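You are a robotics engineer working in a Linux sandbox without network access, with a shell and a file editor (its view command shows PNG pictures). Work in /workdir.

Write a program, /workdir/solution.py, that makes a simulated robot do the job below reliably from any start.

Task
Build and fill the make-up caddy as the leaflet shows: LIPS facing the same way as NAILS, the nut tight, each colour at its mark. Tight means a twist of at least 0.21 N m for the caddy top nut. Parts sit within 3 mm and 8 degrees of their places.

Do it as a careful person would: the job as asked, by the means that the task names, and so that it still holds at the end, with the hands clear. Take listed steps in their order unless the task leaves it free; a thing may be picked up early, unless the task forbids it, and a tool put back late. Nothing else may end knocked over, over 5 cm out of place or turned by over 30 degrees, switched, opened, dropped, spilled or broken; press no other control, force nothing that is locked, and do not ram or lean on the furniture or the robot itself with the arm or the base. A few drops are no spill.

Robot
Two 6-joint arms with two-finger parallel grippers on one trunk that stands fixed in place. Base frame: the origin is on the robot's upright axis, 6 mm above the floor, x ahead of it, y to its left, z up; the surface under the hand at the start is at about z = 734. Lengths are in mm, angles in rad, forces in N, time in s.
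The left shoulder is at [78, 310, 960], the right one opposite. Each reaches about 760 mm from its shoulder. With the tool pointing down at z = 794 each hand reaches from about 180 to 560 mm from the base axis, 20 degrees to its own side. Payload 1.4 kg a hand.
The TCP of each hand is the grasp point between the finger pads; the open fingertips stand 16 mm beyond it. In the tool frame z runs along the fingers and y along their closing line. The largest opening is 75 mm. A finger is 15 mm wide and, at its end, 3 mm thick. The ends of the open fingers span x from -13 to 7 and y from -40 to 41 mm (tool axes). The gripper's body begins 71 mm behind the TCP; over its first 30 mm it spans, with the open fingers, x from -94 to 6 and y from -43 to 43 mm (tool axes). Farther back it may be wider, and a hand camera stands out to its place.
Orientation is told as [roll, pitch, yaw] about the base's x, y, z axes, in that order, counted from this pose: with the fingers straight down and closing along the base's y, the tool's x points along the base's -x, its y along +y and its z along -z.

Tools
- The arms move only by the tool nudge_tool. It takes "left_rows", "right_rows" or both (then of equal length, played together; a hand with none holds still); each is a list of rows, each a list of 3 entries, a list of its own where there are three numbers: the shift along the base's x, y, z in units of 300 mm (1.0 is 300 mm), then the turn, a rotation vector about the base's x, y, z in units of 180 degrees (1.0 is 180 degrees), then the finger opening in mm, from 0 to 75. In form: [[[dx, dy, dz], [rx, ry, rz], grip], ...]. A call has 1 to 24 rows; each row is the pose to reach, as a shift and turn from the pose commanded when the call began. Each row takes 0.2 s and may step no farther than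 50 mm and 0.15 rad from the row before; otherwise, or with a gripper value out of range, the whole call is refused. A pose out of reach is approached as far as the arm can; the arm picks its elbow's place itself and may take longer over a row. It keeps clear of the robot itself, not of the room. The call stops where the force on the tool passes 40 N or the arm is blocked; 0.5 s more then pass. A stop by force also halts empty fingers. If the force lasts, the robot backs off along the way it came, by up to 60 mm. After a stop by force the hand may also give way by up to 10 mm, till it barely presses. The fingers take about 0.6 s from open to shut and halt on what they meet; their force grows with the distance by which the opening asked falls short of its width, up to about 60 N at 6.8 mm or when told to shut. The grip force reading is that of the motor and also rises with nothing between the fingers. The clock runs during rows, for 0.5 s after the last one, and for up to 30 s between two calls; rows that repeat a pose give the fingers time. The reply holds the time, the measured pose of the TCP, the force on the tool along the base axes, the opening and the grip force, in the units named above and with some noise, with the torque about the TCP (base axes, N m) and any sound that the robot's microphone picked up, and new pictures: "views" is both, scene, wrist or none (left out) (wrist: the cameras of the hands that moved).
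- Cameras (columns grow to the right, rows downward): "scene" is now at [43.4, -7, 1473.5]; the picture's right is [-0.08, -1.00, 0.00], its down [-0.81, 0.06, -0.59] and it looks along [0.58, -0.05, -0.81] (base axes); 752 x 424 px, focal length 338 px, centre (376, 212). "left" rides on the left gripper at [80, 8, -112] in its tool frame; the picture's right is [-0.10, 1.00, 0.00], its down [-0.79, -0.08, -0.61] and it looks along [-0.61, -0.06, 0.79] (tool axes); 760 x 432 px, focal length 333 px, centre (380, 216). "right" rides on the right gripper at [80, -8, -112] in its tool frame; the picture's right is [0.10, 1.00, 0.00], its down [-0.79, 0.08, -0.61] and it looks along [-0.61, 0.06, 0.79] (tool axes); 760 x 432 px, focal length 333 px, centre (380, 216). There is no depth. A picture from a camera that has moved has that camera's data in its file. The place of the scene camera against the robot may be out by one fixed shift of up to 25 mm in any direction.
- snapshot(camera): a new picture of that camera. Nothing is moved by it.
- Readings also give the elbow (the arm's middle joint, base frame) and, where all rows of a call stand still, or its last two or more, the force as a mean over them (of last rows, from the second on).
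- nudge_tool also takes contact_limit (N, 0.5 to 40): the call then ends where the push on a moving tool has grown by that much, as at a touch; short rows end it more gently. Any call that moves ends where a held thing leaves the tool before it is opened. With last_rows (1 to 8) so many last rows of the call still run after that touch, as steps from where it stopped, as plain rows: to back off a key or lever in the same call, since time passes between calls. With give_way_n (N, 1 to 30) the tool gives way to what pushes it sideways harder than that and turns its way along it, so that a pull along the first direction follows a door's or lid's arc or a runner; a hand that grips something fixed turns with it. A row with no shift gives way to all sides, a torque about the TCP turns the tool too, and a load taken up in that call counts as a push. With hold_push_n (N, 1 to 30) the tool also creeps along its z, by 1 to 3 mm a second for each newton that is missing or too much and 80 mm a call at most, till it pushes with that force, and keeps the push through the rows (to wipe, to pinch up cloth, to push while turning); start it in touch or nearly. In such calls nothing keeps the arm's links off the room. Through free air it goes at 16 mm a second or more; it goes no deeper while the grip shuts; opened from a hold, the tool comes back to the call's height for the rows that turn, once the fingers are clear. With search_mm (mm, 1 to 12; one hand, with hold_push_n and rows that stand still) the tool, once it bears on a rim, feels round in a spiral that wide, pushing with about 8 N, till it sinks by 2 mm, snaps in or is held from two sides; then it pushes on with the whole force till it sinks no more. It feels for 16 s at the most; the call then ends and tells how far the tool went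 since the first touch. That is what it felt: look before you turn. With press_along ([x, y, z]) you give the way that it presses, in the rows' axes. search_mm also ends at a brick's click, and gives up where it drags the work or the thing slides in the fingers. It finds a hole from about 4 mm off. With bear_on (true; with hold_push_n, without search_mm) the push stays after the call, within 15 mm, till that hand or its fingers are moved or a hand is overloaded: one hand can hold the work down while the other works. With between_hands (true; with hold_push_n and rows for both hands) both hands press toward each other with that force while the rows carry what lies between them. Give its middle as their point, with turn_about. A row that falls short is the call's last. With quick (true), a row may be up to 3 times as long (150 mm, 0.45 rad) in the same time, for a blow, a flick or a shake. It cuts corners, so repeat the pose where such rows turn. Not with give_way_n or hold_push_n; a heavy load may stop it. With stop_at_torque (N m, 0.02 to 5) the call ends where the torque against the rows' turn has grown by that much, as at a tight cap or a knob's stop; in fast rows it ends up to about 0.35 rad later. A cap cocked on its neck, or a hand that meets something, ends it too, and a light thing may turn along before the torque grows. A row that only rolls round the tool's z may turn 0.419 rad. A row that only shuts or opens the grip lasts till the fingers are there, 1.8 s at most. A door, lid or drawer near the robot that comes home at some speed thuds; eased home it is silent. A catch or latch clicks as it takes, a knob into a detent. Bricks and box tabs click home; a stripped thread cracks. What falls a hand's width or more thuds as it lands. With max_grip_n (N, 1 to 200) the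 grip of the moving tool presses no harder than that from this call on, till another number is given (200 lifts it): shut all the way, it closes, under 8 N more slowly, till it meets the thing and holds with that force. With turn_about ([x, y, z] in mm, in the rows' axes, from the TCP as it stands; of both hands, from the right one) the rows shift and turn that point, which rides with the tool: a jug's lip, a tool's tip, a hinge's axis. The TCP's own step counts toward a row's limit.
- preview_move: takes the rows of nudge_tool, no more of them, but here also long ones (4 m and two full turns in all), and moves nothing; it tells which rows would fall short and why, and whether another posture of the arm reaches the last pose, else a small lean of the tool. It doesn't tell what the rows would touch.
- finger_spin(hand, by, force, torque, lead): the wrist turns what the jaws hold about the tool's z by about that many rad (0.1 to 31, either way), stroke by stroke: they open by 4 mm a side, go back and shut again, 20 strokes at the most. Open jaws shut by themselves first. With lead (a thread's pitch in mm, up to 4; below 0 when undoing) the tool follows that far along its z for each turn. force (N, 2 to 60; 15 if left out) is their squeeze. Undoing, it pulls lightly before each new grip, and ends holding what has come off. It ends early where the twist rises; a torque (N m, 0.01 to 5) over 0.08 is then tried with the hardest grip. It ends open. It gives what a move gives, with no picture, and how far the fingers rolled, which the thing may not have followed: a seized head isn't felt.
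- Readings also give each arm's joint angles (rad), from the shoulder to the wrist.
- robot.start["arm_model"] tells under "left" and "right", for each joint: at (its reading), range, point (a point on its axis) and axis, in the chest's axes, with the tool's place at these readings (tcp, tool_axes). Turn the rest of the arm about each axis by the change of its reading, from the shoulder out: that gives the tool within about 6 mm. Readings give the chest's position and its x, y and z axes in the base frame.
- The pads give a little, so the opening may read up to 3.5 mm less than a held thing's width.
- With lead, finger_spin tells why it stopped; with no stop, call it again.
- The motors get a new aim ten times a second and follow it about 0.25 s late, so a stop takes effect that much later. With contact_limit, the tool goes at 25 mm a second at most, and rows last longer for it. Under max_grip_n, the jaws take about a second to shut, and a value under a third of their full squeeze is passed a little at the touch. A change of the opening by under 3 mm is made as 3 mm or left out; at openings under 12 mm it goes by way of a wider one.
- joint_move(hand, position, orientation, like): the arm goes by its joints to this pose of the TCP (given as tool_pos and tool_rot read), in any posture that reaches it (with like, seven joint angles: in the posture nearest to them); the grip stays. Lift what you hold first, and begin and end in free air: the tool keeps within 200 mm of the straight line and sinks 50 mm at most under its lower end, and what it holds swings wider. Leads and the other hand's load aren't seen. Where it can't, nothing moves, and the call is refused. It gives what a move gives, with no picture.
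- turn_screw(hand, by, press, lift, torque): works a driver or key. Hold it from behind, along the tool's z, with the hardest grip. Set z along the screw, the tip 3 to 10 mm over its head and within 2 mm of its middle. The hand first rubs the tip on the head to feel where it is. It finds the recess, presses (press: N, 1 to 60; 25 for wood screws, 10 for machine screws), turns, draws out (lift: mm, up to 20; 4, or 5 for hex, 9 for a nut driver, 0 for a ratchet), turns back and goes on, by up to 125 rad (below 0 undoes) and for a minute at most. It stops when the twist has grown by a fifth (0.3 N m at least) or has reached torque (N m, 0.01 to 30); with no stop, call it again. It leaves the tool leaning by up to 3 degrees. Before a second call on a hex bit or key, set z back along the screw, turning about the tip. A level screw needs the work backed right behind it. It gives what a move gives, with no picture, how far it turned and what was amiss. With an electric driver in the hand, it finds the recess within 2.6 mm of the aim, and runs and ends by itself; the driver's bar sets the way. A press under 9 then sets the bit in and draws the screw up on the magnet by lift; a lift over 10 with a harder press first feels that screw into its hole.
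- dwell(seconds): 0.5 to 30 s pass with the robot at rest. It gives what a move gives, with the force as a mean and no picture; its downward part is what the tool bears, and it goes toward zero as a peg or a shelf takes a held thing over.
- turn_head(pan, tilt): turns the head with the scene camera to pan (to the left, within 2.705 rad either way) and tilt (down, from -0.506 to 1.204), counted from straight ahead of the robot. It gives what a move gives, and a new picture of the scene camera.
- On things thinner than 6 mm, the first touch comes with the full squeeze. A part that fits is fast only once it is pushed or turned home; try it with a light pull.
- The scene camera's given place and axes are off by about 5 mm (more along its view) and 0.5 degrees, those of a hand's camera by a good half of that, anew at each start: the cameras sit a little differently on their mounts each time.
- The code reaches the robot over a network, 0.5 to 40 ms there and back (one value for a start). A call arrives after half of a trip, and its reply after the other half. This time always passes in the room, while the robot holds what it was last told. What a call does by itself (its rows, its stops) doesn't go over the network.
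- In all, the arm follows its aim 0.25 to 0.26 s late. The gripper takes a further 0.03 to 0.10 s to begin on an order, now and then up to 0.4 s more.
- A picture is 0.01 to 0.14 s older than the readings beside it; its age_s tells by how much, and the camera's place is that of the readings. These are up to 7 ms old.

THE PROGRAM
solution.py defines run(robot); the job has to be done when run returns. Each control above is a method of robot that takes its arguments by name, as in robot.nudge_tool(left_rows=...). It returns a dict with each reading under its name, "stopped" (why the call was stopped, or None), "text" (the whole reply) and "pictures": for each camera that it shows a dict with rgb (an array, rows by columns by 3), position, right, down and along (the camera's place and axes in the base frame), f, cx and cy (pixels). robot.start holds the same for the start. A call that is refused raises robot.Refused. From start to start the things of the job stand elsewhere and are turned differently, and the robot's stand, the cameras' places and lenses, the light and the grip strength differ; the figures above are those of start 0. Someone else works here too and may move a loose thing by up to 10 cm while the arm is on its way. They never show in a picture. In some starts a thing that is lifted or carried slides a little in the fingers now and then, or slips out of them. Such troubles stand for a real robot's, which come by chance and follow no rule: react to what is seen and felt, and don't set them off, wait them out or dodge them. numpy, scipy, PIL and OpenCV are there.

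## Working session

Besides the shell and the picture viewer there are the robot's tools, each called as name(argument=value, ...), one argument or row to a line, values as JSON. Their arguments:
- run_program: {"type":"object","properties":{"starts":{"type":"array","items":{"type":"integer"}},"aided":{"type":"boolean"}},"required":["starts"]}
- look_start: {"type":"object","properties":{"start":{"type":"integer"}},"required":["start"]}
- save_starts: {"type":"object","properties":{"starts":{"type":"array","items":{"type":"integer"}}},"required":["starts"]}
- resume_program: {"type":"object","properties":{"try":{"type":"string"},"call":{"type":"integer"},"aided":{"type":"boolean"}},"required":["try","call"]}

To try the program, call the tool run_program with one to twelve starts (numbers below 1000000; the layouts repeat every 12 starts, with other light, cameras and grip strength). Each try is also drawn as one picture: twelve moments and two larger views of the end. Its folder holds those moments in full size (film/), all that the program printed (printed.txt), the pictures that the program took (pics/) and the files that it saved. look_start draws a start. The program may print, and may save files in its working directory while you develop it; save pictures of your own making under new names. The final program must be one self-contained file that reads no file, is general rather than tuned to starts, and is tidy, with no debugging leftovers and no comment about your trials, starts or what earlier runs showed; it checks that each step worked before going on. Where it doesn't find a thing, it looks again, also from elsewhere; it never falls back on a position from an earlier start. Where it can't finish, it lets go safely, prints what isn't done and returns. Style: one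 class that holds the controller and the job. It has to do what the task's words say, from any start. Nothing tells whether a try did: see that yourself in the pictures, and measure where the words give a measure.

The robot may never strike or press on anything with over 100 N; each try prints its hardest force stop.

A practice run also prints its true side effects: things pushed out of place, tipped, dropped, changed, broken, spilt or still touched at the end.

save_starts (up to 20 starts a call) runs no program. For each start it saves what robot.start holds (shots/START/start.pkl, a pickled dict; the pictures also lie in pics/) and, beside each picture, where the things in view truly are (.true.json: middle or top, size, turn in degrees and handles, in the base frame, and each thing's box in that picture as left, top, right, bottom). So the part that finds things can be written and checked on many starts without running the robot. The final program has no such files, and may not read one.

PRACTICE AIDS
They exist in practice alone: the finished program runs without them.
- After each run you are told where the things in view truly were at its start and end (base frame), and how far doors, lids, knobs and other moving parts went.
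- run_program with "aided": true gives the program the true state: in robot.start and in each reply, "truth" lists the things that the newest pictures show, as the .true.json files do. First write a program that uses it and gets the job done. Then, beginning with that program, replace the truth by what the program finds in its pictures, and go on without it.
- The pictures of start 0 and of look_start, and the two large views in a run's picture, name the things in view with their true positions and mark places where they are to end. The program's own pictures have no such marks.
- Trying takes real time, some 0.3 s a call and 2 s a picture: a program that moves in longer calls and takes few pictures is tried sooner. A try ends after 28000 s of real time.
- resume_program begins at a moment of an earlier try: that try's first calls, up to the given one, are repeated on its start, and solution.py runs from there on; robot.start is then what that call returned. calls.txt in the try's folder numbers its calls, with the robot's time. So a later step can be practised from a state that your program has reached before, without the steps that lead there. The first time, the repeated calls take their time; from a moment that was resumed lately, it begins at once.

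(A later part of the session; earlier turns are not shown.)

```bash
cd /workdir/dev/src && cat p3.py p4.py
```

```text
# ---------------------------------------------------------------- pictures
# Here all poses are in the camera's frame. A blocker is a (pose, shape) that may hide something.

DIRECTIONS = 8
DEPTH_CELL = 3
GOOD_FIT, SURE_FIT = 0.52, 0.68


def make_view(picture):
    rgb = np.asarray(picture["rgb"], np.float32)[..., :3]
    soft = cv2.GaussianBlur(rgb, (0, 0), 1.0)
    some = soft[::4, ::4].reshape(-1, 3) + 1
    pale = some[(some.min(1) > 0.72 * some.max(1)) & (some.max(1) > 90) & (some.max(1) < 250)]
    pale = pale[np.argsort(-pale[:, 1])[:len(pale) // 3]]
    white = np.median(pale, axis=0) if len(pale) > 100 else np.full(3, 200, np.float32)
    covered = np.ones(rgb.shape[:2], np.uint8)
    covered[3:-3, 3:-3] = 0
    return Record(f=float(picture["f"]), centre=np.array([picture["cx"], picture["cy"]], np.float32) - 0.5,
                  rgb=cv2.GaussianBlur(rgb, (0, 0), 0.6), soft=soft, white=white, covered=covered,
                  distances=None, colours={})


def project(view, points):
    return points[..., :2] / np.maximum(points[..., 2:], 1) * view.f + view.centre


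def project_along(view, points, along):
    z = np.maximum(points[..., 2:], 1)
    return (along[..., :2] - points[..., :2] / z * along[..., 2:]) * (view.f / z)


def pixel_index(view, pixels):
    rows, columns = view.covered.shape
    return (np.clip(pixels[..., 1] + 0.5, 0, rows - 1).astype(int),
            np.clip(pixels[..., 0] + 0.5, 0, columns - 1).astype(int))


def pixel_rays(view, rows, columns):
    return np.c_[(np.c_[columns.ravel(), rows.ravel()] - view.centre) / view.f, np.ones(rows.size)]


def cover_hand(view, tool, gap):
    """Marks the pixels that a hand's fingers and their rail fill."""
    half = max(48, gap / 2 + 27)
    parts = [list(product((7, -60), (half, -half), (-52, -100)))]
    for sign, levels in product((1, -1), ((15.5, -12), (-12, -56))):
        parts.append([(x, sign * (gap / 2 + y), z) for z in levels
                      for x, y in ((7, 0), (7, finger_section(z)[1]), (max(finger_section(z)[0], -70), 0))])
    mask = np.zeros_like(view.covered)
    for part in parts:
        points = apply(tool, np.array(part, float))
        if points[:, Z].min() > 20:
            cv2.fillConvexPoly(mask, cv2.convexHull(project(view, points).round().astype(np.int32)), 1)
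    view.covered |= cv2.dilate(mask, np.ones((7, 7), np.uint8))


def cover_balls(view, pose, balls):
    for centre, radius in zip(apply(pose, balls[:, :3]), balls[:, 3]):
        if centre[Z] > 2 * radius:
            across = np.linalg.svd(centre[None])[2][1:]
            cv2.fillConvexPoly(view.covered, project(view, centre + ring(radius) @ across).astype(np.int32), 1)


def colour_map(view, colour):
    """How well each pixel matches a colour, from 0 to 1. Glare gives one half."""
    if colour not in view.colours:
        hue, tolerance, pale, deep, dark, bright = COLOURS[colour]
        typical = cv2.cvtColor(np.float32([[[hue, max(pale + deep, 0) / 2, 1]]]), cv2.COLOR_HSV2RGB)
        rgb, burnt = view.soft / view.white, view.soft > 240
        unburnt = np.clip(typical * np.maximum.reduce(cv2.split(rgb / typical))[..., None], rgb, 1.4 * rgb)
        match = 0.5 * (np.minimum.reduce(cv2.split(view.soft / np.minimum(view.white + 5, 228))) > 1)
        for h, s, v in (cv2.split(cv2.cvtColor(image, cv2.COLOR_RGB2HSV))
                        for image in (rgb, np.where(burnt, unburnt, rgb))):
            inside = np.minimum.reduce([(tolerance - np.abs(wrap(h - hue, 360))) / 6, (s - pale) / 0.08,
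                                        (deep - s) / 0.1, (v - dark) / 0.05, (bright - v) / 0.1])
            match = np.clip(inside + 0.5, match, 1)
        view.colours[colour] = match
    return view.colours[colour]


def edge_distances(view):
    """For each direction, every pixel's distance to the nearest edge that runs that way."""
    if view.distances is None:
        slopes = [cv2.Sobel(view.soft, cv2.CV_32F, *order) for order in ((1, 0), (0, 1))]
        channel = (slopes[0] ** 2 + slopes[1] ** 2).argmax(2)[..., None]
        dx, dy = (np.take_along_axis(slope, channel, 2)[..., 0] for slope in slopes)
        edges = cv2.Canny(dx.astype(np.int16), dy.astype(np.int16), 20, 40, L2gradient=True) > 0
        direction = np.arctan2(dx, -dy) * DIRECTIONS / math.pi
        view.distances = np.array([
            cv2.distanceTransform((~edges | (np.abs(wrap(direction - k, DIRECTIONS)) > 1)).astype(np.uint8),
                                  cv2.DIST_L2, 3) for k in range(DIRECTIONS)])
    return view.distances


def first_hit(blockers, rays):
    """The multiple of each ray at which it first meets a blocker."""
    nearest, directions = np.full(len(rays), np.inf), unit(rays)
    for pose, shape in blockers:
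        eye = inverse(pose)[:3, 3]
        for body in shape.bodies:
            centre = apply(pose, body.centre)
            near = np.flatnonzero(centre @ centre - (directions @ centre) ** 2 < body.radius ** 2)
            if len(near):
                rate = rays[near] @ (pose[:3, :3] @ body.normals.T) + 1e-12
                crossing = (body.offsets - body.normals @ eye) / rate
                enter, leave = np.where(rate < 0, crossing, 0).max(1), np.where(rate > 0, crossing, np.inf).min(1)
                nearest[near] = np.minimum(nearest[near], np.where(enter < leave, enter, np.inf))
    return nearest


def depth_map(view, blockers):
    """How far each pixel sees before it meets a blocker or the hand."""
    height, width = view.covered.shape
    rows, columns = np.mgrid[1:height + 1:DEPTH_CELL, 1:width + 1:DEPTH_CELL]
    depth = first_hit(blockers, pixel_rays(view, rows, columns)).reshape(rows.shape)
    depth = depth.repeat(DEPTH_CELL, 0).repeat(DEPTH_CELL, 1)[:height, :width]
    return np.where(view.covered, -np.inf, depth)


def rate_poses(view, shape, colour, poses, scale, depth):
    """How well many poses agree with the edges (to within scale pixels) and the colour."""
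    edges, skin, rates = shape.coarse, shape.skin.astype(np.float32), []
    corners = edges.points + edges.bevel * unit(edges.first + edges.second)
    for batch in np.array_split(poses.astype(np.float32), 1 + len(poses) // 300):
        axes, places = batch[:, :3, :3].transpose(0, 2, 1), batch[:, None, :3, 3]
        eyes = -(axes * places).sum(2)
        first, second = (eyes @ n.T > (edges.points * n).sum(1) for n in (edges.first, edges.second))
        points = corners @ axes + places
        along = project_along(view, points, edges.along @ axes)
        weight = ((first ^ second) | (first & edges.sharp)) * edges.weight * np.hypot(along[..., 0], along[..., 1])
        direction = np.rint(np.arctan2(along[..., 1], along[..., 0]) * (DIRECTIONS / math.pi)).astype(int)
        index = pixel_index(view, project(view, points))
        match = 1 / (1 + (edge_distances(view)[(direction % DIRECTIONS,) + index] / scale) ** 2)
        rate = (weight * np.where(points[..., Z] < depth[index] + 3, match, 0.35)).sum(1) / (weight.sum(1) + 1e-6)
        if colour:
            points = skin[:, :3] @ axes + places
            index = pixel_index(view, project(view, points))
            weight = np.maximum(eyes @ skin[:, 3:].T - (skin[:, :3] * skin[:, 3:]).sum(1), 0)
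            match = np.where(points[..., Z] < depth[index] + 3, colour_map(view, colour)[index], 0.5)
            rate += 0.5 * (weight * match).sum(1) / (weight.sum(1) + 1e-6)
        rates.append(rate)
    return np.concatenate(rates)


def pixel_slopes(view, pose, points, normals):
    """How far points of a shape move along normals of the picture for a twist of the shape."""
    seen = apply(pose, points)
    z = np.maximum(seen[:, 2:], 20)
    slope = view.f * np.c_[normals / z, -(normals * seen[:, :2]).sum(1, keepdims=True) / z ** 2] @ pose[:3, :3]
    return np.c_[slope, np.cross(points, slope)]


def outline(view, shape, pose, blockers=()):
    """The edge points of a shape that the camera sees, and what share of all of them these are."""
    edges = shape.fine
    sight = unit(inverse(pose)[:3, 3] - edges.points)
    first, second = (sight * edges.first).sum(1), (sight * edges.second).sum(1)
    rim = first * second < 0
    outward, across = unit(edges.first + edges.second), unit(np.cross(sight, edges.along))
    across *= np.sign((across * outward).sum(1, keepdims=True))
    points = edges.points + edges.bevel * np.where(rim[:, None], across, outward)
    keep = rim | ((np.minimum(first, second) > 0.12) & edges.sharp)
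    weight = (edges.weight * np.where(rim | (edges.bevel[:, 0] == 0), 1, 0.1))[keep]
    points = points[keep]
    seen = apply(pose, points)
    pixels, along = project(view, seen), project_along(view, seen, edges.along[keep] @ pose[:3, :3].T)
    keep = (seen[:, Z] > 20) & (view.covered[pixel_index(view, pixels)] == 0)
    keep[keep] = first_hit(blockers, seen[keep]) > 0.99
    length = norm(along[keep], axis=1)
    return Record(points=points[keep], pixels=pixels[keep], normals=unit(along[keep])[:, ::-1] * [1, -1],
                  weight=weight[keep] * np.minimum(length / 4, 1), length=weight[keep] @ length,
                  share=weight[keep].sum() / (weight.sum() + 1e-6))


def edge_peaks(view, line, reach):
    """The offsets and strengths of the three strongest edges across each point of an outline."""
    steps = np.arange(-reach - 1, reach + 1.01, 0.5)
    profile = 0
    for aside in (-1.5, 0, 1.5):
        start = line.pixels + aside * line.normals[:, ::-1] * [1, -1]
        at = (start[:, None] + steps[:, None] * line.normals[:, None]).astype(np.float32)
        profile = profile + cv2.remap(view.rgb, at, None, cv2.INTER_CUBIC, borderMode=cv2.BORDER_REPLICATE) / 3
    slope = norm(profile[:, 2:] - profile[:, :-2], axis=2)
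    before, here, after = slope[:, :-2], slope[:, 1:-1], slope[:, 2:]
    strength = np.where((here >= before) & (here > after) & (here > 6), here, 0)
    offset = steps[2:-2] + np.clip(0.25 * (before - after) / np.minimum(before - 2 * here + after, -1e-6), -1, 1)
    best = np.argsort(-strength, axis=1)[:, :3]
    return np.take_along_axis(offset, best, 1), np.minimum(np.take_along_axis(strength, best, 1) / 20, 1)


def visible_skin(view, shape, pose, blockers):
    """The pixels of a shape's painted faces, with weights."""
    points = apply(pose, shape.skin[:, :3])
    index = pixel_index(view, project(view, points))
    facing = -(unit(points) * (shape.skin[:, 3:] @ pose[:3, :3].T)).sum(1)
    return index, np.maximum(facing - 0.1, 0) * (view.covered[index] == 0) * (first_hit(blockers, points) > 0.99)


def refine(view, shape, colour, expected, prior, pose, blockers):
    """Draws a shape from pose onto the nearest edges. Gives None if too little of it shows."""
    stiffness = np.linalg.inv(prior)
    for scales in ((2.5, 2.0, 1.5), (1.2, 1.0, 0.8), (0.6, 0.6, 0.6)):
        line = outline(view, shape, pose, blockers)
        if line.length < 30:
            return None
        offsets, strengths = edge_peaks(view, line, round(2 * scales[0] + 1))
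        for scale in scales:
            moved = ((project(view, apply(pose, line.points)) - line.pixels) * line.normals).sum(1)
            pull = strengths / (1 + ((offsets - moved[:, None]) / scale) ** 2) ** 2
            pick = np.arange(len(pull)), pull.argmax(1)
            miss, weight = offsets[pick] - moved, line.weight * pull[pick] / 0.35 ** 2
            slopes = pixel_slopes(view, pose, line.points, line.normals)
            information = slopes.T @ (slopes * weight[:, None])
            force = slopes.T @ (weight * miss) - stiffness @ to_twist(inverse(expected) @ pose)
            pose = pose @ from_twist(np.linalg.solve(information + stiffness, force))
    twist = to_twist(inverse(expected) @ pose)
    edges = line.weight @ (np.minimum(2 * strengths[pick], 1) / (1 + (miss / 0.9) ** 4)) / line.weight.sum()
    paint = 1.0
    if colour:
        index, weight = visible_skin(view, shape, pose, blockers)
        paint = (weight @ colour_map(view, colour)[index] + 0.3) / (weight.sum() + 0.5)
    surprise = math.sqrt(twist @ stiffness @ twist)
    return Record(pose=pose, twist=twist, information=information, edges=edges, paint=paint, share=line.share,
                  length=line.length, surprise=surprise,
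                  quality=edges - max(0.0, 0.55 - paint) - 0.004 * surprise ** 2)


def fit_shape(view, shape, colour, expected, prior, blockers, depth=None):
    """The best fit near the expected pose; a wide prior is first searched with a swarm of poses."""
    line = outline(view, shape, expected, blockers)
    if line.length < 30:
        return None
    slopes = pixel_slopes(view, expected, line.points, line.normals)
    metric, stiffness = slopes.T @ slopes / len(slopes), np.linalg.inv(prior)
    scale = math.sqrt(np.trace(metric @ prior))
    starts = [np.zeros(6)]
    if scale > 1.5:
        random = np.random.default_rng(0)
        depth = depth_map(view, blockers) if depth is None else depth
        swarm = random.standard_normal((int(min(120 * scale, 3000)), 6)) @ np.linalg.cholesky(prior).T * 1.3
        scale = min(max(scale / 3, 2.0), 12.0)
        while True:
            rates = rate_poses(view, shape, colour, expected @ from_twist(swarm), scale, depth)
            swarm = swarm[np.argsort(0.003 * ((swarm @ stiffness) * swarm).sum(1) - rates)]
            if scale < 1.2:
                break
            jitter = np.linalg.cholesky(np.linalg.inv(3 * stiffness + 3 * metric / scale ** 2))
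            swarm = np.vstack([swarm[:25], swarm[:25].repeat(14, 0) + random.standard_normal((350, 6)) @ jitter.T])
            scale *= 0.75
        while len(swarm) and len(starts) < 3:
            starts.append(swarm[0])
            apart = swarm - swarm[0]
            swarm = swarm[((apart @ metric) * apart).sum(1) > 2.5 ** 2]
    fits = [refine(view, shape, colour, expected, prior, expected @ from_twist(start), blockers) for start in starts]
    return max(filter(None, fits), key=lambda fit: fit.quality, default=None)


def spot_match(view, shape, pose, blockers):
    """How well the colours at a shape's marks correlate with the true ones; 0.4 if too few show."""
    points = apply(pose, np.reshape([at for _, at in shape.spots], (-1, 3)))
    index = pixel_index(view, project(view, points))
    shown = (view.covered[index] == 0) & (first_hit(blockers, points) > 0.99)
    if shown.sum() <= len(shown) / 2:
        return 0.4
    true = cv2.cvtColor(np.float32([[MARK_TINTS[colour] for colour, _ in shape.spots]]), cv2.COLOR_HSV2RGB)[0]
    a, b = (unit((rgb[shown] - rgb[shown].mean(0)).ravel()) for rgb in (true, view.rgb[index] / view.white))
    return float(a @ b)


# ---------------------------------------------------------------- room to move

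ROBOT_BOXES = np.array([[-100, 0, 875, 275, 430, 35], [-100, 0, 1200, 220, 200, 350]], float)
AWKWARD = 11.0  # the cost of a way of handling beyond which a better one is prepared
TABLE_BOX = np.array([[500, 0, -500, 2000, 2000, 500]], float)


def gather_boxes(groups):
< truncated lines 279-491 >
...w had to show a loose thing well."""
        return thing.parent is self.table and thing.fit and (thing.fit.share > 0.5 or thing.fit.length > 500)

    def picture(self, arm=None):
        camera = arm.camera if arm else self.scene
        view = make_view(self.robot.snapshot(camera=camera.name)["pictures"][camera.name])
        view.camera = camera
        for each in self.arms:
            cover_hand(view, self.relative(camera, each.tool), each.gap)
            if each is not arm:
                cover_balls(view, inverse(self.pose(camera)), self.arm_balls(each)[1 if arm else 0:])
        return view

    def support(self, thing, points):
        """The height over the table of what a thing would rest on at these points."""
        height = np.zeros(len(points))
        floor = RAIL_TOP if thing is self.tier else TRAY_FLOOR
        for below, top in [(tray, floor) for tray in self.trays] + [(self.base, BASE_TOP)]:
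            if below.found and thing.kind not in ("base", "tray"):
                local = apply(inverse(self.pose(below)), points)
                height[(np.abs(local[:, :2]) < below.shape.boxes[:, 3:5].max(0)).all(1)] = top
        return height

    def candidates(self, view, thing, rest, near, radius, depth):
        """Poses of a thing, resting as in rest, that put its middle on a pixel of its colour."""
        shape, camera, table = thing.shape, self.pose(view.camera), self.place_of(self.table)[Z]
        rows, columns = np.nonzero(colour_map(view, thing.colour) > 0.6)
        rays = pixel_rays(view, rows, columns) @ camera[:3, :3].T
        centre = apply(rest, shape.centre)
        cell, places = shape.size / 16, []
        for height in {0.0, RAIL_TOP if thing is self.tier else TRAY_FLOOR, BASE_TOP}:
            distance = (table + height + centre[Z] - camera[Z, 3]) / np.minimum(rays[:, Z], -1e-3)
            points = camera[:3, 3] + rays * distance[:, None]
            points = points[(distance < depth[rows, columns]) & (norm(points[:, :2] - near[:2], axis=1) < radius)
                            & (self.support(thing, points) == height)]
            places.append(level(np.unique(np.rint(points[:, :2] / cell), axis=0) * cell, table + height))
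        period = 2 * math.pi / (shape.turns if rest[Z, Z] > 0.9 else 1)
        turns = [turn(Z, yaw) @ shift(*-centre[:2]) @ rest for yaw in np.arange(0, period - 0.01, 10 * DEG)]
        places = np.vstack(places)
        poses = np.tile(turns, (len(places), 1, 1))
        poses[:, :3, 3] += places.repeat(len(turns), 0)
        return poses

    def hunt(self, view, thing, bar=SURE_FIT):
        """Searches a view for a thing within its area, and takes it into the estimate."""
        shape, camera, (near, radius) = thing.shape, self.pose(view.camera), thing.area
        rests = [IDENTITY]
        into, blockers = inverse(camera), self.blockers(view, thing)
        depth = depth_map(view, blockers)
        others = self.obstacles(without=self.riders(thing) + self.trays)
        load = [(self.relative(thing, rider), rider.shape) for rider in self.riders(thing)[1:]]
        twins = [apply(self.pose(twin), shape.centre) for twin in self.things
                 if twin.found and twin.kind == thing.kind and twin is not thing]
        rise, lean = {"tier": (10, 0.15), "base": (8, 0.015), "tray": (3, 0.015)}.get(thing.kind, (2, 0.025))
        scale = max(2.0, shape.size * view.f / norm(near - camera[:3, 3]) / 28)
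        fits = []
        for rest in rests:
            poses = self.candidates(view, thing, rest, near, radius, depth)
            if len(poses):
                poses = poses[np.argsort(-rate_poses(view, shape, thing.colour, into @ poses, scale, depth))[:1500]]
            for _ in range(8 if thing.kind in ("tray", "tier") else 5):
                if not len(poses):
                    break
                pose = poses[0]
                poses = poses[(norm(poses[:, :3, 3] - pose[:3, 3], axis=1) > shape.size / 8)
                              | (poses[:, :3, X] @ pose[:3, X] < 0.9)]
                axes = inverse(pose) @ shift(*apply(pose, shape.centre))
                prior = spread([shape.size / 25 + rise / 2] * 2 + [rise, lean, lean, 0.1], axes)
                hiding = blockers + [(into @ pose @ at, rider) for at, rider in load]
                fit = fit_shape(view, shape, thing.colour, into @ pose, prior, hiding, depth)
                if (fit and fit.share > 0.3 and box_distance(others, camera @ fit.pose, shape_balls(shape)) > -3 * rise
                        and all(norm(apply(camera @ fit.pose, shape.centre) - twin) > shape.size / 5 for twin in twins)):
                    fits.append((fit.quality + 0.2 * fit.share, fit, pose, prior, hiding))
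        if not fits:
            return False
        _, fit, pose, prior, blockers = max(fits, key=lambda entry: entry[0])
        thing.fit = fit
        if shape.spots:
            facing = max((turn(Z, 2 * math.pi * k / shape.turns) for k in range(shape.turns)),
                         key=lambda spin: spot_match(view, shape, fit.pose @ spin, blockers))
            pose = pose @ facing
            fit = refine(view, shape, thing.colour, into @ pose, prior, fit.pose @ facing, blockers)
        if not fit or fit.quality < bar or (shape.spots and spot_match(view, shape, fit.pose, blockers) < 0.55):
            return False
        axes = inverse(pose) @ shift(*apply(pose, shape.centre))
        rise, lean = {"tier": (rise, lean), "tray": (6, 0.03)}.get(thing.kind, (0.4, 0.6 / shape.size))
        self.put(thing, self.table, pose, spread([60, 60, rise, lean, lean, 0.5], axes))
        thing.sightings, thing.tints, thing.found = 0, [], True
        thing.found = thing.known = self.sees(view, thing, fit.pose)
        return thing.found

    def observe(self, view):
        """Measures all that a hand's camera shows, and searches the view for what is missing."""
        arm, shown = view.camera.parent.arm, []
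        for thing in self.things:
            thing.fit = None
            if self.placed(thing) and thing.kind != "tray":
                line = outline(view, thing.shape, self.relative(view.camera, thing), self.blockers(view, thing))
                if line.share > 0.3 or line.length > 250:
                    shown.append((line.length, thing))
        shown = [thing for _, thing in sorted(shown, key=lambda entry: -entry[0])]
        if arm.held:
            self.allow_for(view, arm.held, spread([4, 0.2, 4, 0.005, 0.12, 0.005], arm.grasp.pose))
        missed = [thing for thing in shown if not self.sees(view, thing)]
        if missed and all(thing in missed for thing in shown if thing is not arm.held):
            self.loosen(arm.tool, 9 * self.covariance[arm.tool.index, arm.tool.index])
        for thing in missed:
            if self.should_show(thing):
                self.loosen(thing, spread([2, 2, 0.2, 0.005, 0.005, 3 / thing.shape.size]))
            if not self.sees(view, thing) and self.should_show(thing):
                if thing.sightings < 2:
                    thing.found = thing.known = False
                elif thing.fit.quality < 0.4:
                    thing.found, thing.area = False, (self.place_of(thing), 170)
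        for bar in (0.82, SURE_FIT):
            for thing in self.things:
                if thing.area and not thing.found and (bar > SURE_FIT or (thing.fit and thing.fit.quality > GOOD_FIT)):
                    self.hunt(view, thing, bar)

    def look(self, arm):
        self.observe(self.picture(arm))

    def calibrate_camera(self, arm):
        """Finds the hand camera's true place on the hand from the outline of the fingers."""
        for gap in (75, 30, 52):
            self.grip(arm, gap)
            view = self.picture(arm)
            view.covered[3:-3, 3:-3] = 0
            self.measure(view, arm.tool, finger_shape(arm.gap, arm.camera.pose[Y, 3]), None, [])

    # ------------------------------------------------------------ moving

    def solve(self, arm, pose, margin=0.03):
        """The command that brings the tool truly to a pose, or None."""
        q = arm_joints(arm.side, inverse(arm.shoulder.pose) @ pose)
        if q is None:
            return None
        q = q - arm.offsets + arm.droop
        if (q < JOINT_RANGE[0] + margin).any() or (q > JOINT_RANGE[1] - margin).any():
            return None
        return q - arm_sag(arm.side, q)

    def tool_at(self, arm, command):
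        q = command - arm.droop
        return arm.shoulder.pose @ arm_chain(arm.side, q + arm.offsets + arm_sag(arm.side, q))[0]

    def leaned(self, arm, pose, pivot=None, margin=0.1, most=70):
        """The pose, tipped about pivot toward or away from the shoulder till it is in reach, or None."""
        pivot = pose[:3, 3] if pivot is None else pivot
        axes = shift(*pivot) @ turn(Z, self.heading(arm, pivot))
        local = inverse(axes) @ pose
        for angle in sorted(np.arange(-min(most, 30), most + 1, 1.5), key=abs):
            tipped = axes @ turn(Y, -angle * DEG) @ local
            if self.solve(arm, tipped, margin) is not None:
                return tipped
        return None

    def play(self, arm, commands, **options):
        """Plays one row for each joint command. Tells whether all of them ran."""
        for first in range(0, len(commands), 24):
            batch, start = commands[first:first + 24], arm_chain(arm.side, arm.command)[0]
            poses = [arm_chain(arm.side, q)[0] for q in batch]
            rows = [[((pose[:3, 3] - start[:3, 3]) / 300).tolist(),
                     (to_twist(pose @ inverse(start))[3:] / math.pi).tolist(), arm.opening] for pose in poses]
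            reply = self.robot.nudge_tool(**{arm.name + "_rows": rows}, **options)
            arm.command = batch[-1]
            self.read(reply, arm)
            if reply["stopped"] or any("out of reach" in key for key in reply):
                arm.command = arm.q
                return False
        return True

    def ramp(self, arm, start, end, step):
        """Joint commands from start to end, at most step mm (or as many fifths of a degree) apart."""
        count = 1
        while True:
            commands = np.linspace(start, end, count + 1)
            poses = [arm_chain(arm.side, q)[0] for q in commands]
            twists = np.array([to_twist(inverse(a) @ b) for a, b in zip(poses, poses[1:])])
            worst = max(norm(twists[:, :3], axis=1).max(), 300 * norm(twists[:, 3:], axis=1).max()) / step
            if worst <= 1:
                return list(commands[1:])
            count = max(count + 1, int(count * worst))

    def grip(self, arm, opening):
        arm.opening = float(opening)
        self.play(arm, [arm.command] * 3)

    def obstacles(self, arm=None, without=(), extra=()):
        """Boxes round all that is known; for an arm, round the other arm too."""
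        groups = [(IDENTITY, ROBOT_BOXES), (self.pose(self.table), TABLE_BOX), *self.fences, *extra]
        groups += [(self.pose(thing), thing.shape.boxes) for thing in self.things
                   if thing.known and not thing.parent.arm and thing not in without]
        if arm:
            balls = self.arm_balls(self.other(arm))
            groups.append((IDENTITY, np.c_[balls, balls[:, 3], balls[:, 3]]))
        return gather_boxes(groups)

    def other(self, arm):
        return self.arms[arm is self.arms[0]]

    def arm_balls(self, arm):
        """A whole arm, roughly, as balls in the base frame."""
        tool, joints, _ = arm_chain(arm.side, self.true_joints(arm))
        hand = np.array([[0, 0, -10, 42], [-42, 0, -75, 62], [-44, 0, -130, 48], [75, 0, -125, 36]])
        links = np.vstack([np.linspace(a, b, 6) for a, b in zip(joints[1:3], joints[2:4])] + [joints[4]])
        points = apply(arm.shoulder.pose, np.vstack([apply(tool, hand[:, :3]), links]))
        return np.c_[points, np.r_[hand[:, 3], np.full(len(links), 48)]]

    def load_balls(self, arm):
        balls = hand_balls(arm.side, round(max(arm.gap, arm.opening)))
        if arm.held:
            load = shape_balls(arm.held.shape)
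            balls = np.vstack([balls, np.c_[apply(arm.held.pose, load[:, :3]), load[:, 3]]])
        return balls

    def travel(self, arm, pose, step=40.0):
        """Goes to a pose by the lowest way that keeps clear of everything."""
        boxes, balls = self.obstacles(arm), self.load_balls(arm)
        start, (goal,) = self.tool_at(arm, arm.command), self.commands_for(arm, [pose])
        ends = [(end[:3, 3], box_distance(boxes, end, balls) - 2) for end in (start, pose)]
        low, best = min(start[Z, 3], pose[Z, 3]), None
        for height in low + np.array([0, 40, 80, 120, 160, 210, 270]):
            vias = [self.leaned(arm, shift(z=height - end[Z, 3]) @ end) for end in (start, pose)
                    if height > end[Z, 3] + 5]
            corners = [arm.command] + [self.solve(arm, via) for via in vias if via is not None] + [goal]
            lack = 0.0
            for a, b in zip(corners, corners[1:]):
                for q in self.ramp(arm, a, b, 20):
                    at = self.tool_at(arm, q)
                    wanted = min([25.0] + [room + 0.1 * norm(at[:2, 3] - place[:2]) for place, room in ends])
                    lack = max(lack, wanted - box_distance(boxes, at, balls))
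            if best is None or lack < best[0] - 1:
                best = lack, corners
            if lack < 1:
                break
        commands = []
        for a, b in zip(best[1], best[1][1:]):
            commands += self.ramp(arm, a, b, step) + [b]
        return self.play(arm, commands)

    def heading(self, arm, point):
        x, y, _ = point - arm.shoulder.pose[:3, 3]
        return math.atan2(y, x)

    def park(self, arm, heading=None):
        """Folds an arm up, its camera toward the base. It stays over the table, where the room is known."""
        heading = arm.rest if heading is None else heading
        place = apply(shoulder_pose(arm.side) @ turn(Z, heading), np.array([205, 0, 50]))
        x, y, _ = self.place_of(self.base) - place
        roll = np.clip(wrap(math.atan2(y, x) - heading), -1.3, 1.3) if self.base.sightings > 3 else 0.0
        pose = pointing(place, heading) @ turn_about((-44, 0, 0), -roll * UP) @ turn(Y, -0.25 * abs(roll))
        self.travel(arm, self.leaned(arm, pose))

    def engage(self, arm):
        """Clears the work area of the other arm."""
        if self.other(arm).busy:
            self.park(self.other(arm))
        arm.busy, self.other(arm).busy = True, False

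    def point_at(self, arm, point, distance, yaw=0.0, tilt=0.0):
        """Points the hand at a point from a distance (yaw counts from the arm's heading), if it can."""
        pose = pointing(point, self.heading(arm, point) + yaw, tilt) @ shift(z=-distance)
        pose = self.leaned(arm, pose, point)
        if pose is not None and box_distance(self.obstacles(arm), pose, self.load_balls(arm)) > 25:
            return self.travel(arm, pose)
        return False
```

```bash
cd /workdir/dev/src && tail -n 42 p3.py && sed -n 1,185p p4.py
```

```text
def fit_shape(view, shape, colour, expected, prior, blockers, depth=None):
    """The best fit near the expected pose; a wide prior is first searched with a swarm of poses."""
    line = outline(view, shape, expected, blockers)
    if line.length < 30:
        return None
    slopes = pixel_slopes(view, expected, line.points, line.normals)
    metric, stiffness = slopes.T @ slopes / len(slopes), np.linalg.inv(prior)
    scale = math.sqrt(np.trace(metric @ prior))
    starts = [np.zeros(6)]
    if scale > 1.5:
        random = np.random.default_rng(0)
        depth = depth_map(view, blockers) if depth is None else depth
        swarm = random.standard_normal((int(min(120 * scale, 3000)), 6)) @ np.linalg.cholesky(prior).T * 1.3
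        scale = min(max(scale / 3, 2.0), 12.0)
        while True:
            rates = rate_poses(view, shape, colour, expected @ from_twist(swarm), scale, depth)
            swarm = swarm[np.argsort(0.003 * ((swarm @ stiffness) * swarm).sum(1) - rates)]
            if scale < 1.2:
                break
            jitter = np.linalg.cholesky(np.linalg.inv(3 * stiffness + 3 * metric / scale ** 2))
            swarm = np.vstack([swarm[:25], swarm[:25].repeat(14, 0) + random.standard_normal((350, 6)) @ jitter.T])
            scale *= 0.75
        while len(swarm) and len(starts) < 3:
            starts.append(swarm[0])
            apart = swarm - swarm[0]
            swarm = swarm[((apart @ metric) * apart).sum(1) > 2.5 ** 2]
    fits = [refine(view, shape, colour, expected, prior, expected @ from_twist(start), blockers) for start in starts]
    return max(filter(None, fits), key=lambda fit: fit.quality, default=None)


def spot_match(view, shape, pose, blockers):
    """How well the colours at a shape's marks correlate with the true ones; 0.4 if too few show."""
    points = apply(pose, np.reshape([at for _, at in shape.spots], (-1, 3)))
    index = pixel_index(view, project(view, points))
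    shown = (view.covered[index] == 0) & (first_hit(blockers, points) > 0.99)
    if shown.sum() <= len(shown) / 2:
        return 0.4
    true = cv2.cvtColor(np.float32([[MARK_TINTS[colour] for colour, _ in shape.spots]]), cv2.COLOR_HSV2RGB)[0]
    a, b = (unit((rgb[shown] - rgb[shown].mean(0)).ravel()) for rgb in (true, view.rgb[index] / view.white))
    return float(a @ b)


# ---------------------------------------------------------------- room to move

ROBOT_BOXES = np.array([[-100, 0, 875, 275, 430, 35], [-100, 0, 1200, 220, 200, 350]], float)
AWKWARD = 11.0  # the cost of a way of handling beyond which a better one is prepared
TABLE_BOX = np.array([[500, 0, -500, 2000, 2000, 500]], float)


def gather_boxes(groups):
    """Joins groups (pose, boxes [centre, half size] in its frame) for box_distance."""
    axes, centres, halves = [], [], []
    for pose, boxes in groups:
        axes += [pose[:3, :3]] * len(boxes)
        centres.append(boxes[:, :3] + pose[:3, 3] @ pose[:3, :3])
        halves.append(boxes[:, 3:])
    return np.array(axes), np.vstack(centres), np.vstack(halves)


def box_distance(boxes, pose, balls, enough=40.0):
    """The least distance between boxes and balls in the frame of pose; below 0 they overlap."""
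    axes, centres, halves = boxes
    points = apply(pose, balls[:, :3])
    middle = points.mean(0)
    extent = (norm(points - middle, axis=1) + balls[:, 3]).max()
    near = (np.abs(middle @ axes - centres) - halves).max(1) < extent + enough
    if not near.any():
        return enough
    out = np.abs(axes[near].transpose(0, 2, 1) @ points.T - centres[near, :, None]) - halves[near, :, None]
    distance = norm(np.maximum(out, 0), axis=1) + np.minimum(out.max(1), 0) - balls[:, 3]
    return min(enough, float(distance.min()))


def fences(tray, side):
    """Boxes that stand for whatever is behind a tray and on its outer side."""
    axes = shift(*tray[:3, 3]) @ turn(Z, wrap(yaw_of(tray), QUARTER))
    return axes, np.array([[310, 0, 150, 100, 300, 150], [0, 250 * side, 58, 135, 100, 58]], float)


def shape_balls(shape):
    return np.c_[shape.coarse.points, shape.coarse.bevel]


class CaddyBuilder:
    """Holds what is known of the room and the robot, drives the arms and does the job."""

    def __init__(self, robot):
        self.robot = robot
        self.frames, self.covariance = [], np.zeros((0, 0))
        self.table = self.add_frame("table", None, shift(z=738), [0, 0, 10, 0, 0, 0])
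        self.scene = self.add_frame("scene", None, IDENTITY, np.zeros(6))
        self.arms = [self.add_arm(name) for name in SIDES]
        self.things, self.fences, self.steps = [], [], []
        self.base, = self.add_things("base", base_shape(), ["wood"])
        self.trays = self.add_things("tray", tray_shape(), ["tray"] * 2)
        self.tier, = self.add_things("tier", tier_shape(), ["wood"])
        self.dividers = self.add_things("divider", divider_shape(), ["wood"] * 4)
        self.nut, = self.add_things("nut", nut_shape(), ["brass"])
        self.lipsticks = self.add_things("lipstick", lipstick_shape(), LIPSTICK_POCKETS)
        self.varnishes = self.add_things("varnish", varnish_shape(), VARNISH_POCKETS)

    # ------------------------------------------------------------ the estimate

    def add_frame(self, name, parent, pose, sigma, **more):
        """A pose against a parent frame, whose error is a part of the filter's state."""
        count = len(self.covariance)
        self.covariance = block_diag(self.covariance, spread(sigma)) if count else spread(sigma)
        self.frames.append(Record(index=slice(count, count + 6), name=name, parent=parent, pose=pose,
                                  arm=None, **more))
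        return self.frames[-1]

    def add_arm(self, name):
        side, start = SIDES[name], self.robot.start
        q, count = read_joints(start, name), len(self.covariance)
        self.covariance = block_diag(self.covariance, spread(JOINT_ERROR))
        arm = Record(index=slice(count, count + 6), name=name, side=side, q=q, command=q, offsets=np.zeros(6),
                     droop=np.zeros(6), gap=start[name + "_finger_gap"], opening=75.0, held=None, grasp=None,
                     busy=True, rest=side * max(0.0, -q[0]))
        arm.shoulder = self.add_frame("shoulder", None, shoulder_pose(side) @ turn(Y, -0.013),
                                      [9, 3, 2, 0.002, 0.006, 0.001])
        arm.tool = self.add_frame("tool", arm.shoulder, IDENTITY, np.zeros(6))
        arm.tool.arm = arm
        mount = inverse(shoulder_pose(side) @ arm_chain(side, q)[0]) @ camera_pose(start["pictures"][name])
        arm.camera = self.add_frame(name, arm.tool, mount, [2, 2, 3, 0.003, 0.003, 0.003])
        return arm

    def add_things(self, kind, shape, colours):
        things = [self.add_frame(f"{colour} {kind}" if len(set(colours)) > 1 else kind, self.table, IDENTITY,
                                 np.zeros(6), kind=kind, shape=shape, colour=colour, fit=None, found=False,
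                                 known=False, sightings=0, area=None, fallen=False, tints=[])
                  for colour in colours]
        self.things += things
        return things

    def true_joints(self, arm):
        return arm.q + arm.offsets + arm_sag(arm.side, arm.q) + JOINT_PLAY * np.tanh((arm.q - arm.command) / 0.003)

    def pose(self, frame):
        """Where a frame is thought to be, in the robot's base frame."""
        if frame is None:
            return IDENTITY
        link = arm_chain(frame.arm.side, self.true_joints(frame.arm))[0] if frame.arm else IDENTITY
        return self.pose(frame.parent) @ link @ frame.pose

    def place_of(self, frame):
        return self.pose(frame)[:3, 3]

    def relative(self, origin, frame):
        return inverse(self.pose(origin)) @ self.pose(frame)

    def riders(self, thing):
        """A thing and all that sits on it."""
        return [thing] + [rider for other in self.things if other.parent is thing for rider in self.riders(other)]

    def placed(self, thing):
        """Whether a thing has been found, and so has what it sits on."""
        return thing.found and (thing.parent not in self.things or self.placed(thing.parent))

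    def sensitivity(self, origin, frame):
        """How the state's errors move a frame against another, as a twist in its own axes."""
        slope = np.zeros((6, len(self.covariance)))
        for link, sign in ((frame, 1), (origin, -1)):
            while link is not None:
                slope[:, link.index] += sign * adjoint(self.pose(link))
                if link.arm:
                    jacobian = arm_jacobian(link.arm.side, self.true_joints(link.arm))
                    slope[:, link.arm.index] += sign * adjoint(self.pose(link.parent)) @ jacobian
                link = link.parent
        return adjoint(inverse(self.pose(frame))) @ slope

    def put(self, frame, parent, pose, covariance):
        """Starts a frame's estimate afresh at a pose in the base frame."""
        frame.parent, frame.pose = parent, inverse(self.pose(parent)) @ pose
        self.forget(frame, covariance)

    def rehang(self, frame, parent):
        """Ties a frame to another parent, keeping what is known of it."""
        change = np.eye(len(self.covariance))
        change[frame.index] = self.sensitivity(parent, frame)
        frame.parent, frame.pose = parent, self.relative(parent, frame)
        self.covariance = change @ self.covariance @ change.T

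    def forget(self, part, covariance):
        self.covariance[part.index] = self.covariance[:, part.index] = 0
        self.loosen(part, covariance)

    def loosen(self, part, covariance):
        self.covariance[part.index, part.index] += covariance

    def read(self, reply, moved=None):
        for arm in self.arms:
            if arm.name + "_joint angles" in reply:
                q = read_joints(reply, arm.name)
                travel = np.abs(q - arm.q).max()
                arm.q, arm.gap = q, reply[arm.name + "_finger_gap"]
                if travel > 0.004 or arm is moved:
                    self.loosen(arm, travel * spread(JOINT_ERROR / 25))
                    self.loosen(arm.shoulder, travel * spread([0.3, 0.3, 0.3, 0, 0, 0]))
                    arm.tool.pose = IDENTITY
                    root = adjoint(inverse(arm_chain(arm.side, q)[0])) @ arm_jacobian(arm.side, q) * JOINT_WOBBLE
                    self.forget(arm.tool, root @ root.T + spread([0.25] * 3 + [0.001] * 3))

    # ------------------------------------------------------------ looking

    def blockers(self, view, without):
        into = inverse(self.pose(view.camera))
        return [(into @ self.pose(thing), thing.shape) for thing in self.things
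                if self.placed(thing) and thing is not without]

    def expect(self, view, frame, shape):
        """A frame's pose before a camera, the covariance of that pose, and how it depends on the state."""
        slope = self.sensitivity(view.camera, frame)
        floor = spread([0.1] * 3 + [0.15 / shape.size] * 3, shift(*shape.centre))
        return self.relative(view.camera, frame), slope @ self.covariance @ slope.T + floor, slope

    def allow_for(self, view, thing, upset):
        """Loosens a thing's estimate by a covariance if the view fits clearly better with it."""
        (expected, prior, _), blockers = self.expect(view, thing, thing.shape), self.blockers(view, thing)
        calm, moved = (fit_shape(view, thing.shape, thing.colour, expected, covariance, blockers)
                       for covariance in (prior, prior + upset))
        if calm and moved and moved.quality > GOOD_FIT and moved.edges > calm.edges + 0.1:
            self.loosen(thing, upset)

    def measure(self, view, frame, shape, colour, blockers, start=None):
        """Fits a frame's shape where it is expected, and corrects the estimate by a good fit."""
        expected, prior, slope = self.expect(view, frame, shape)
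```

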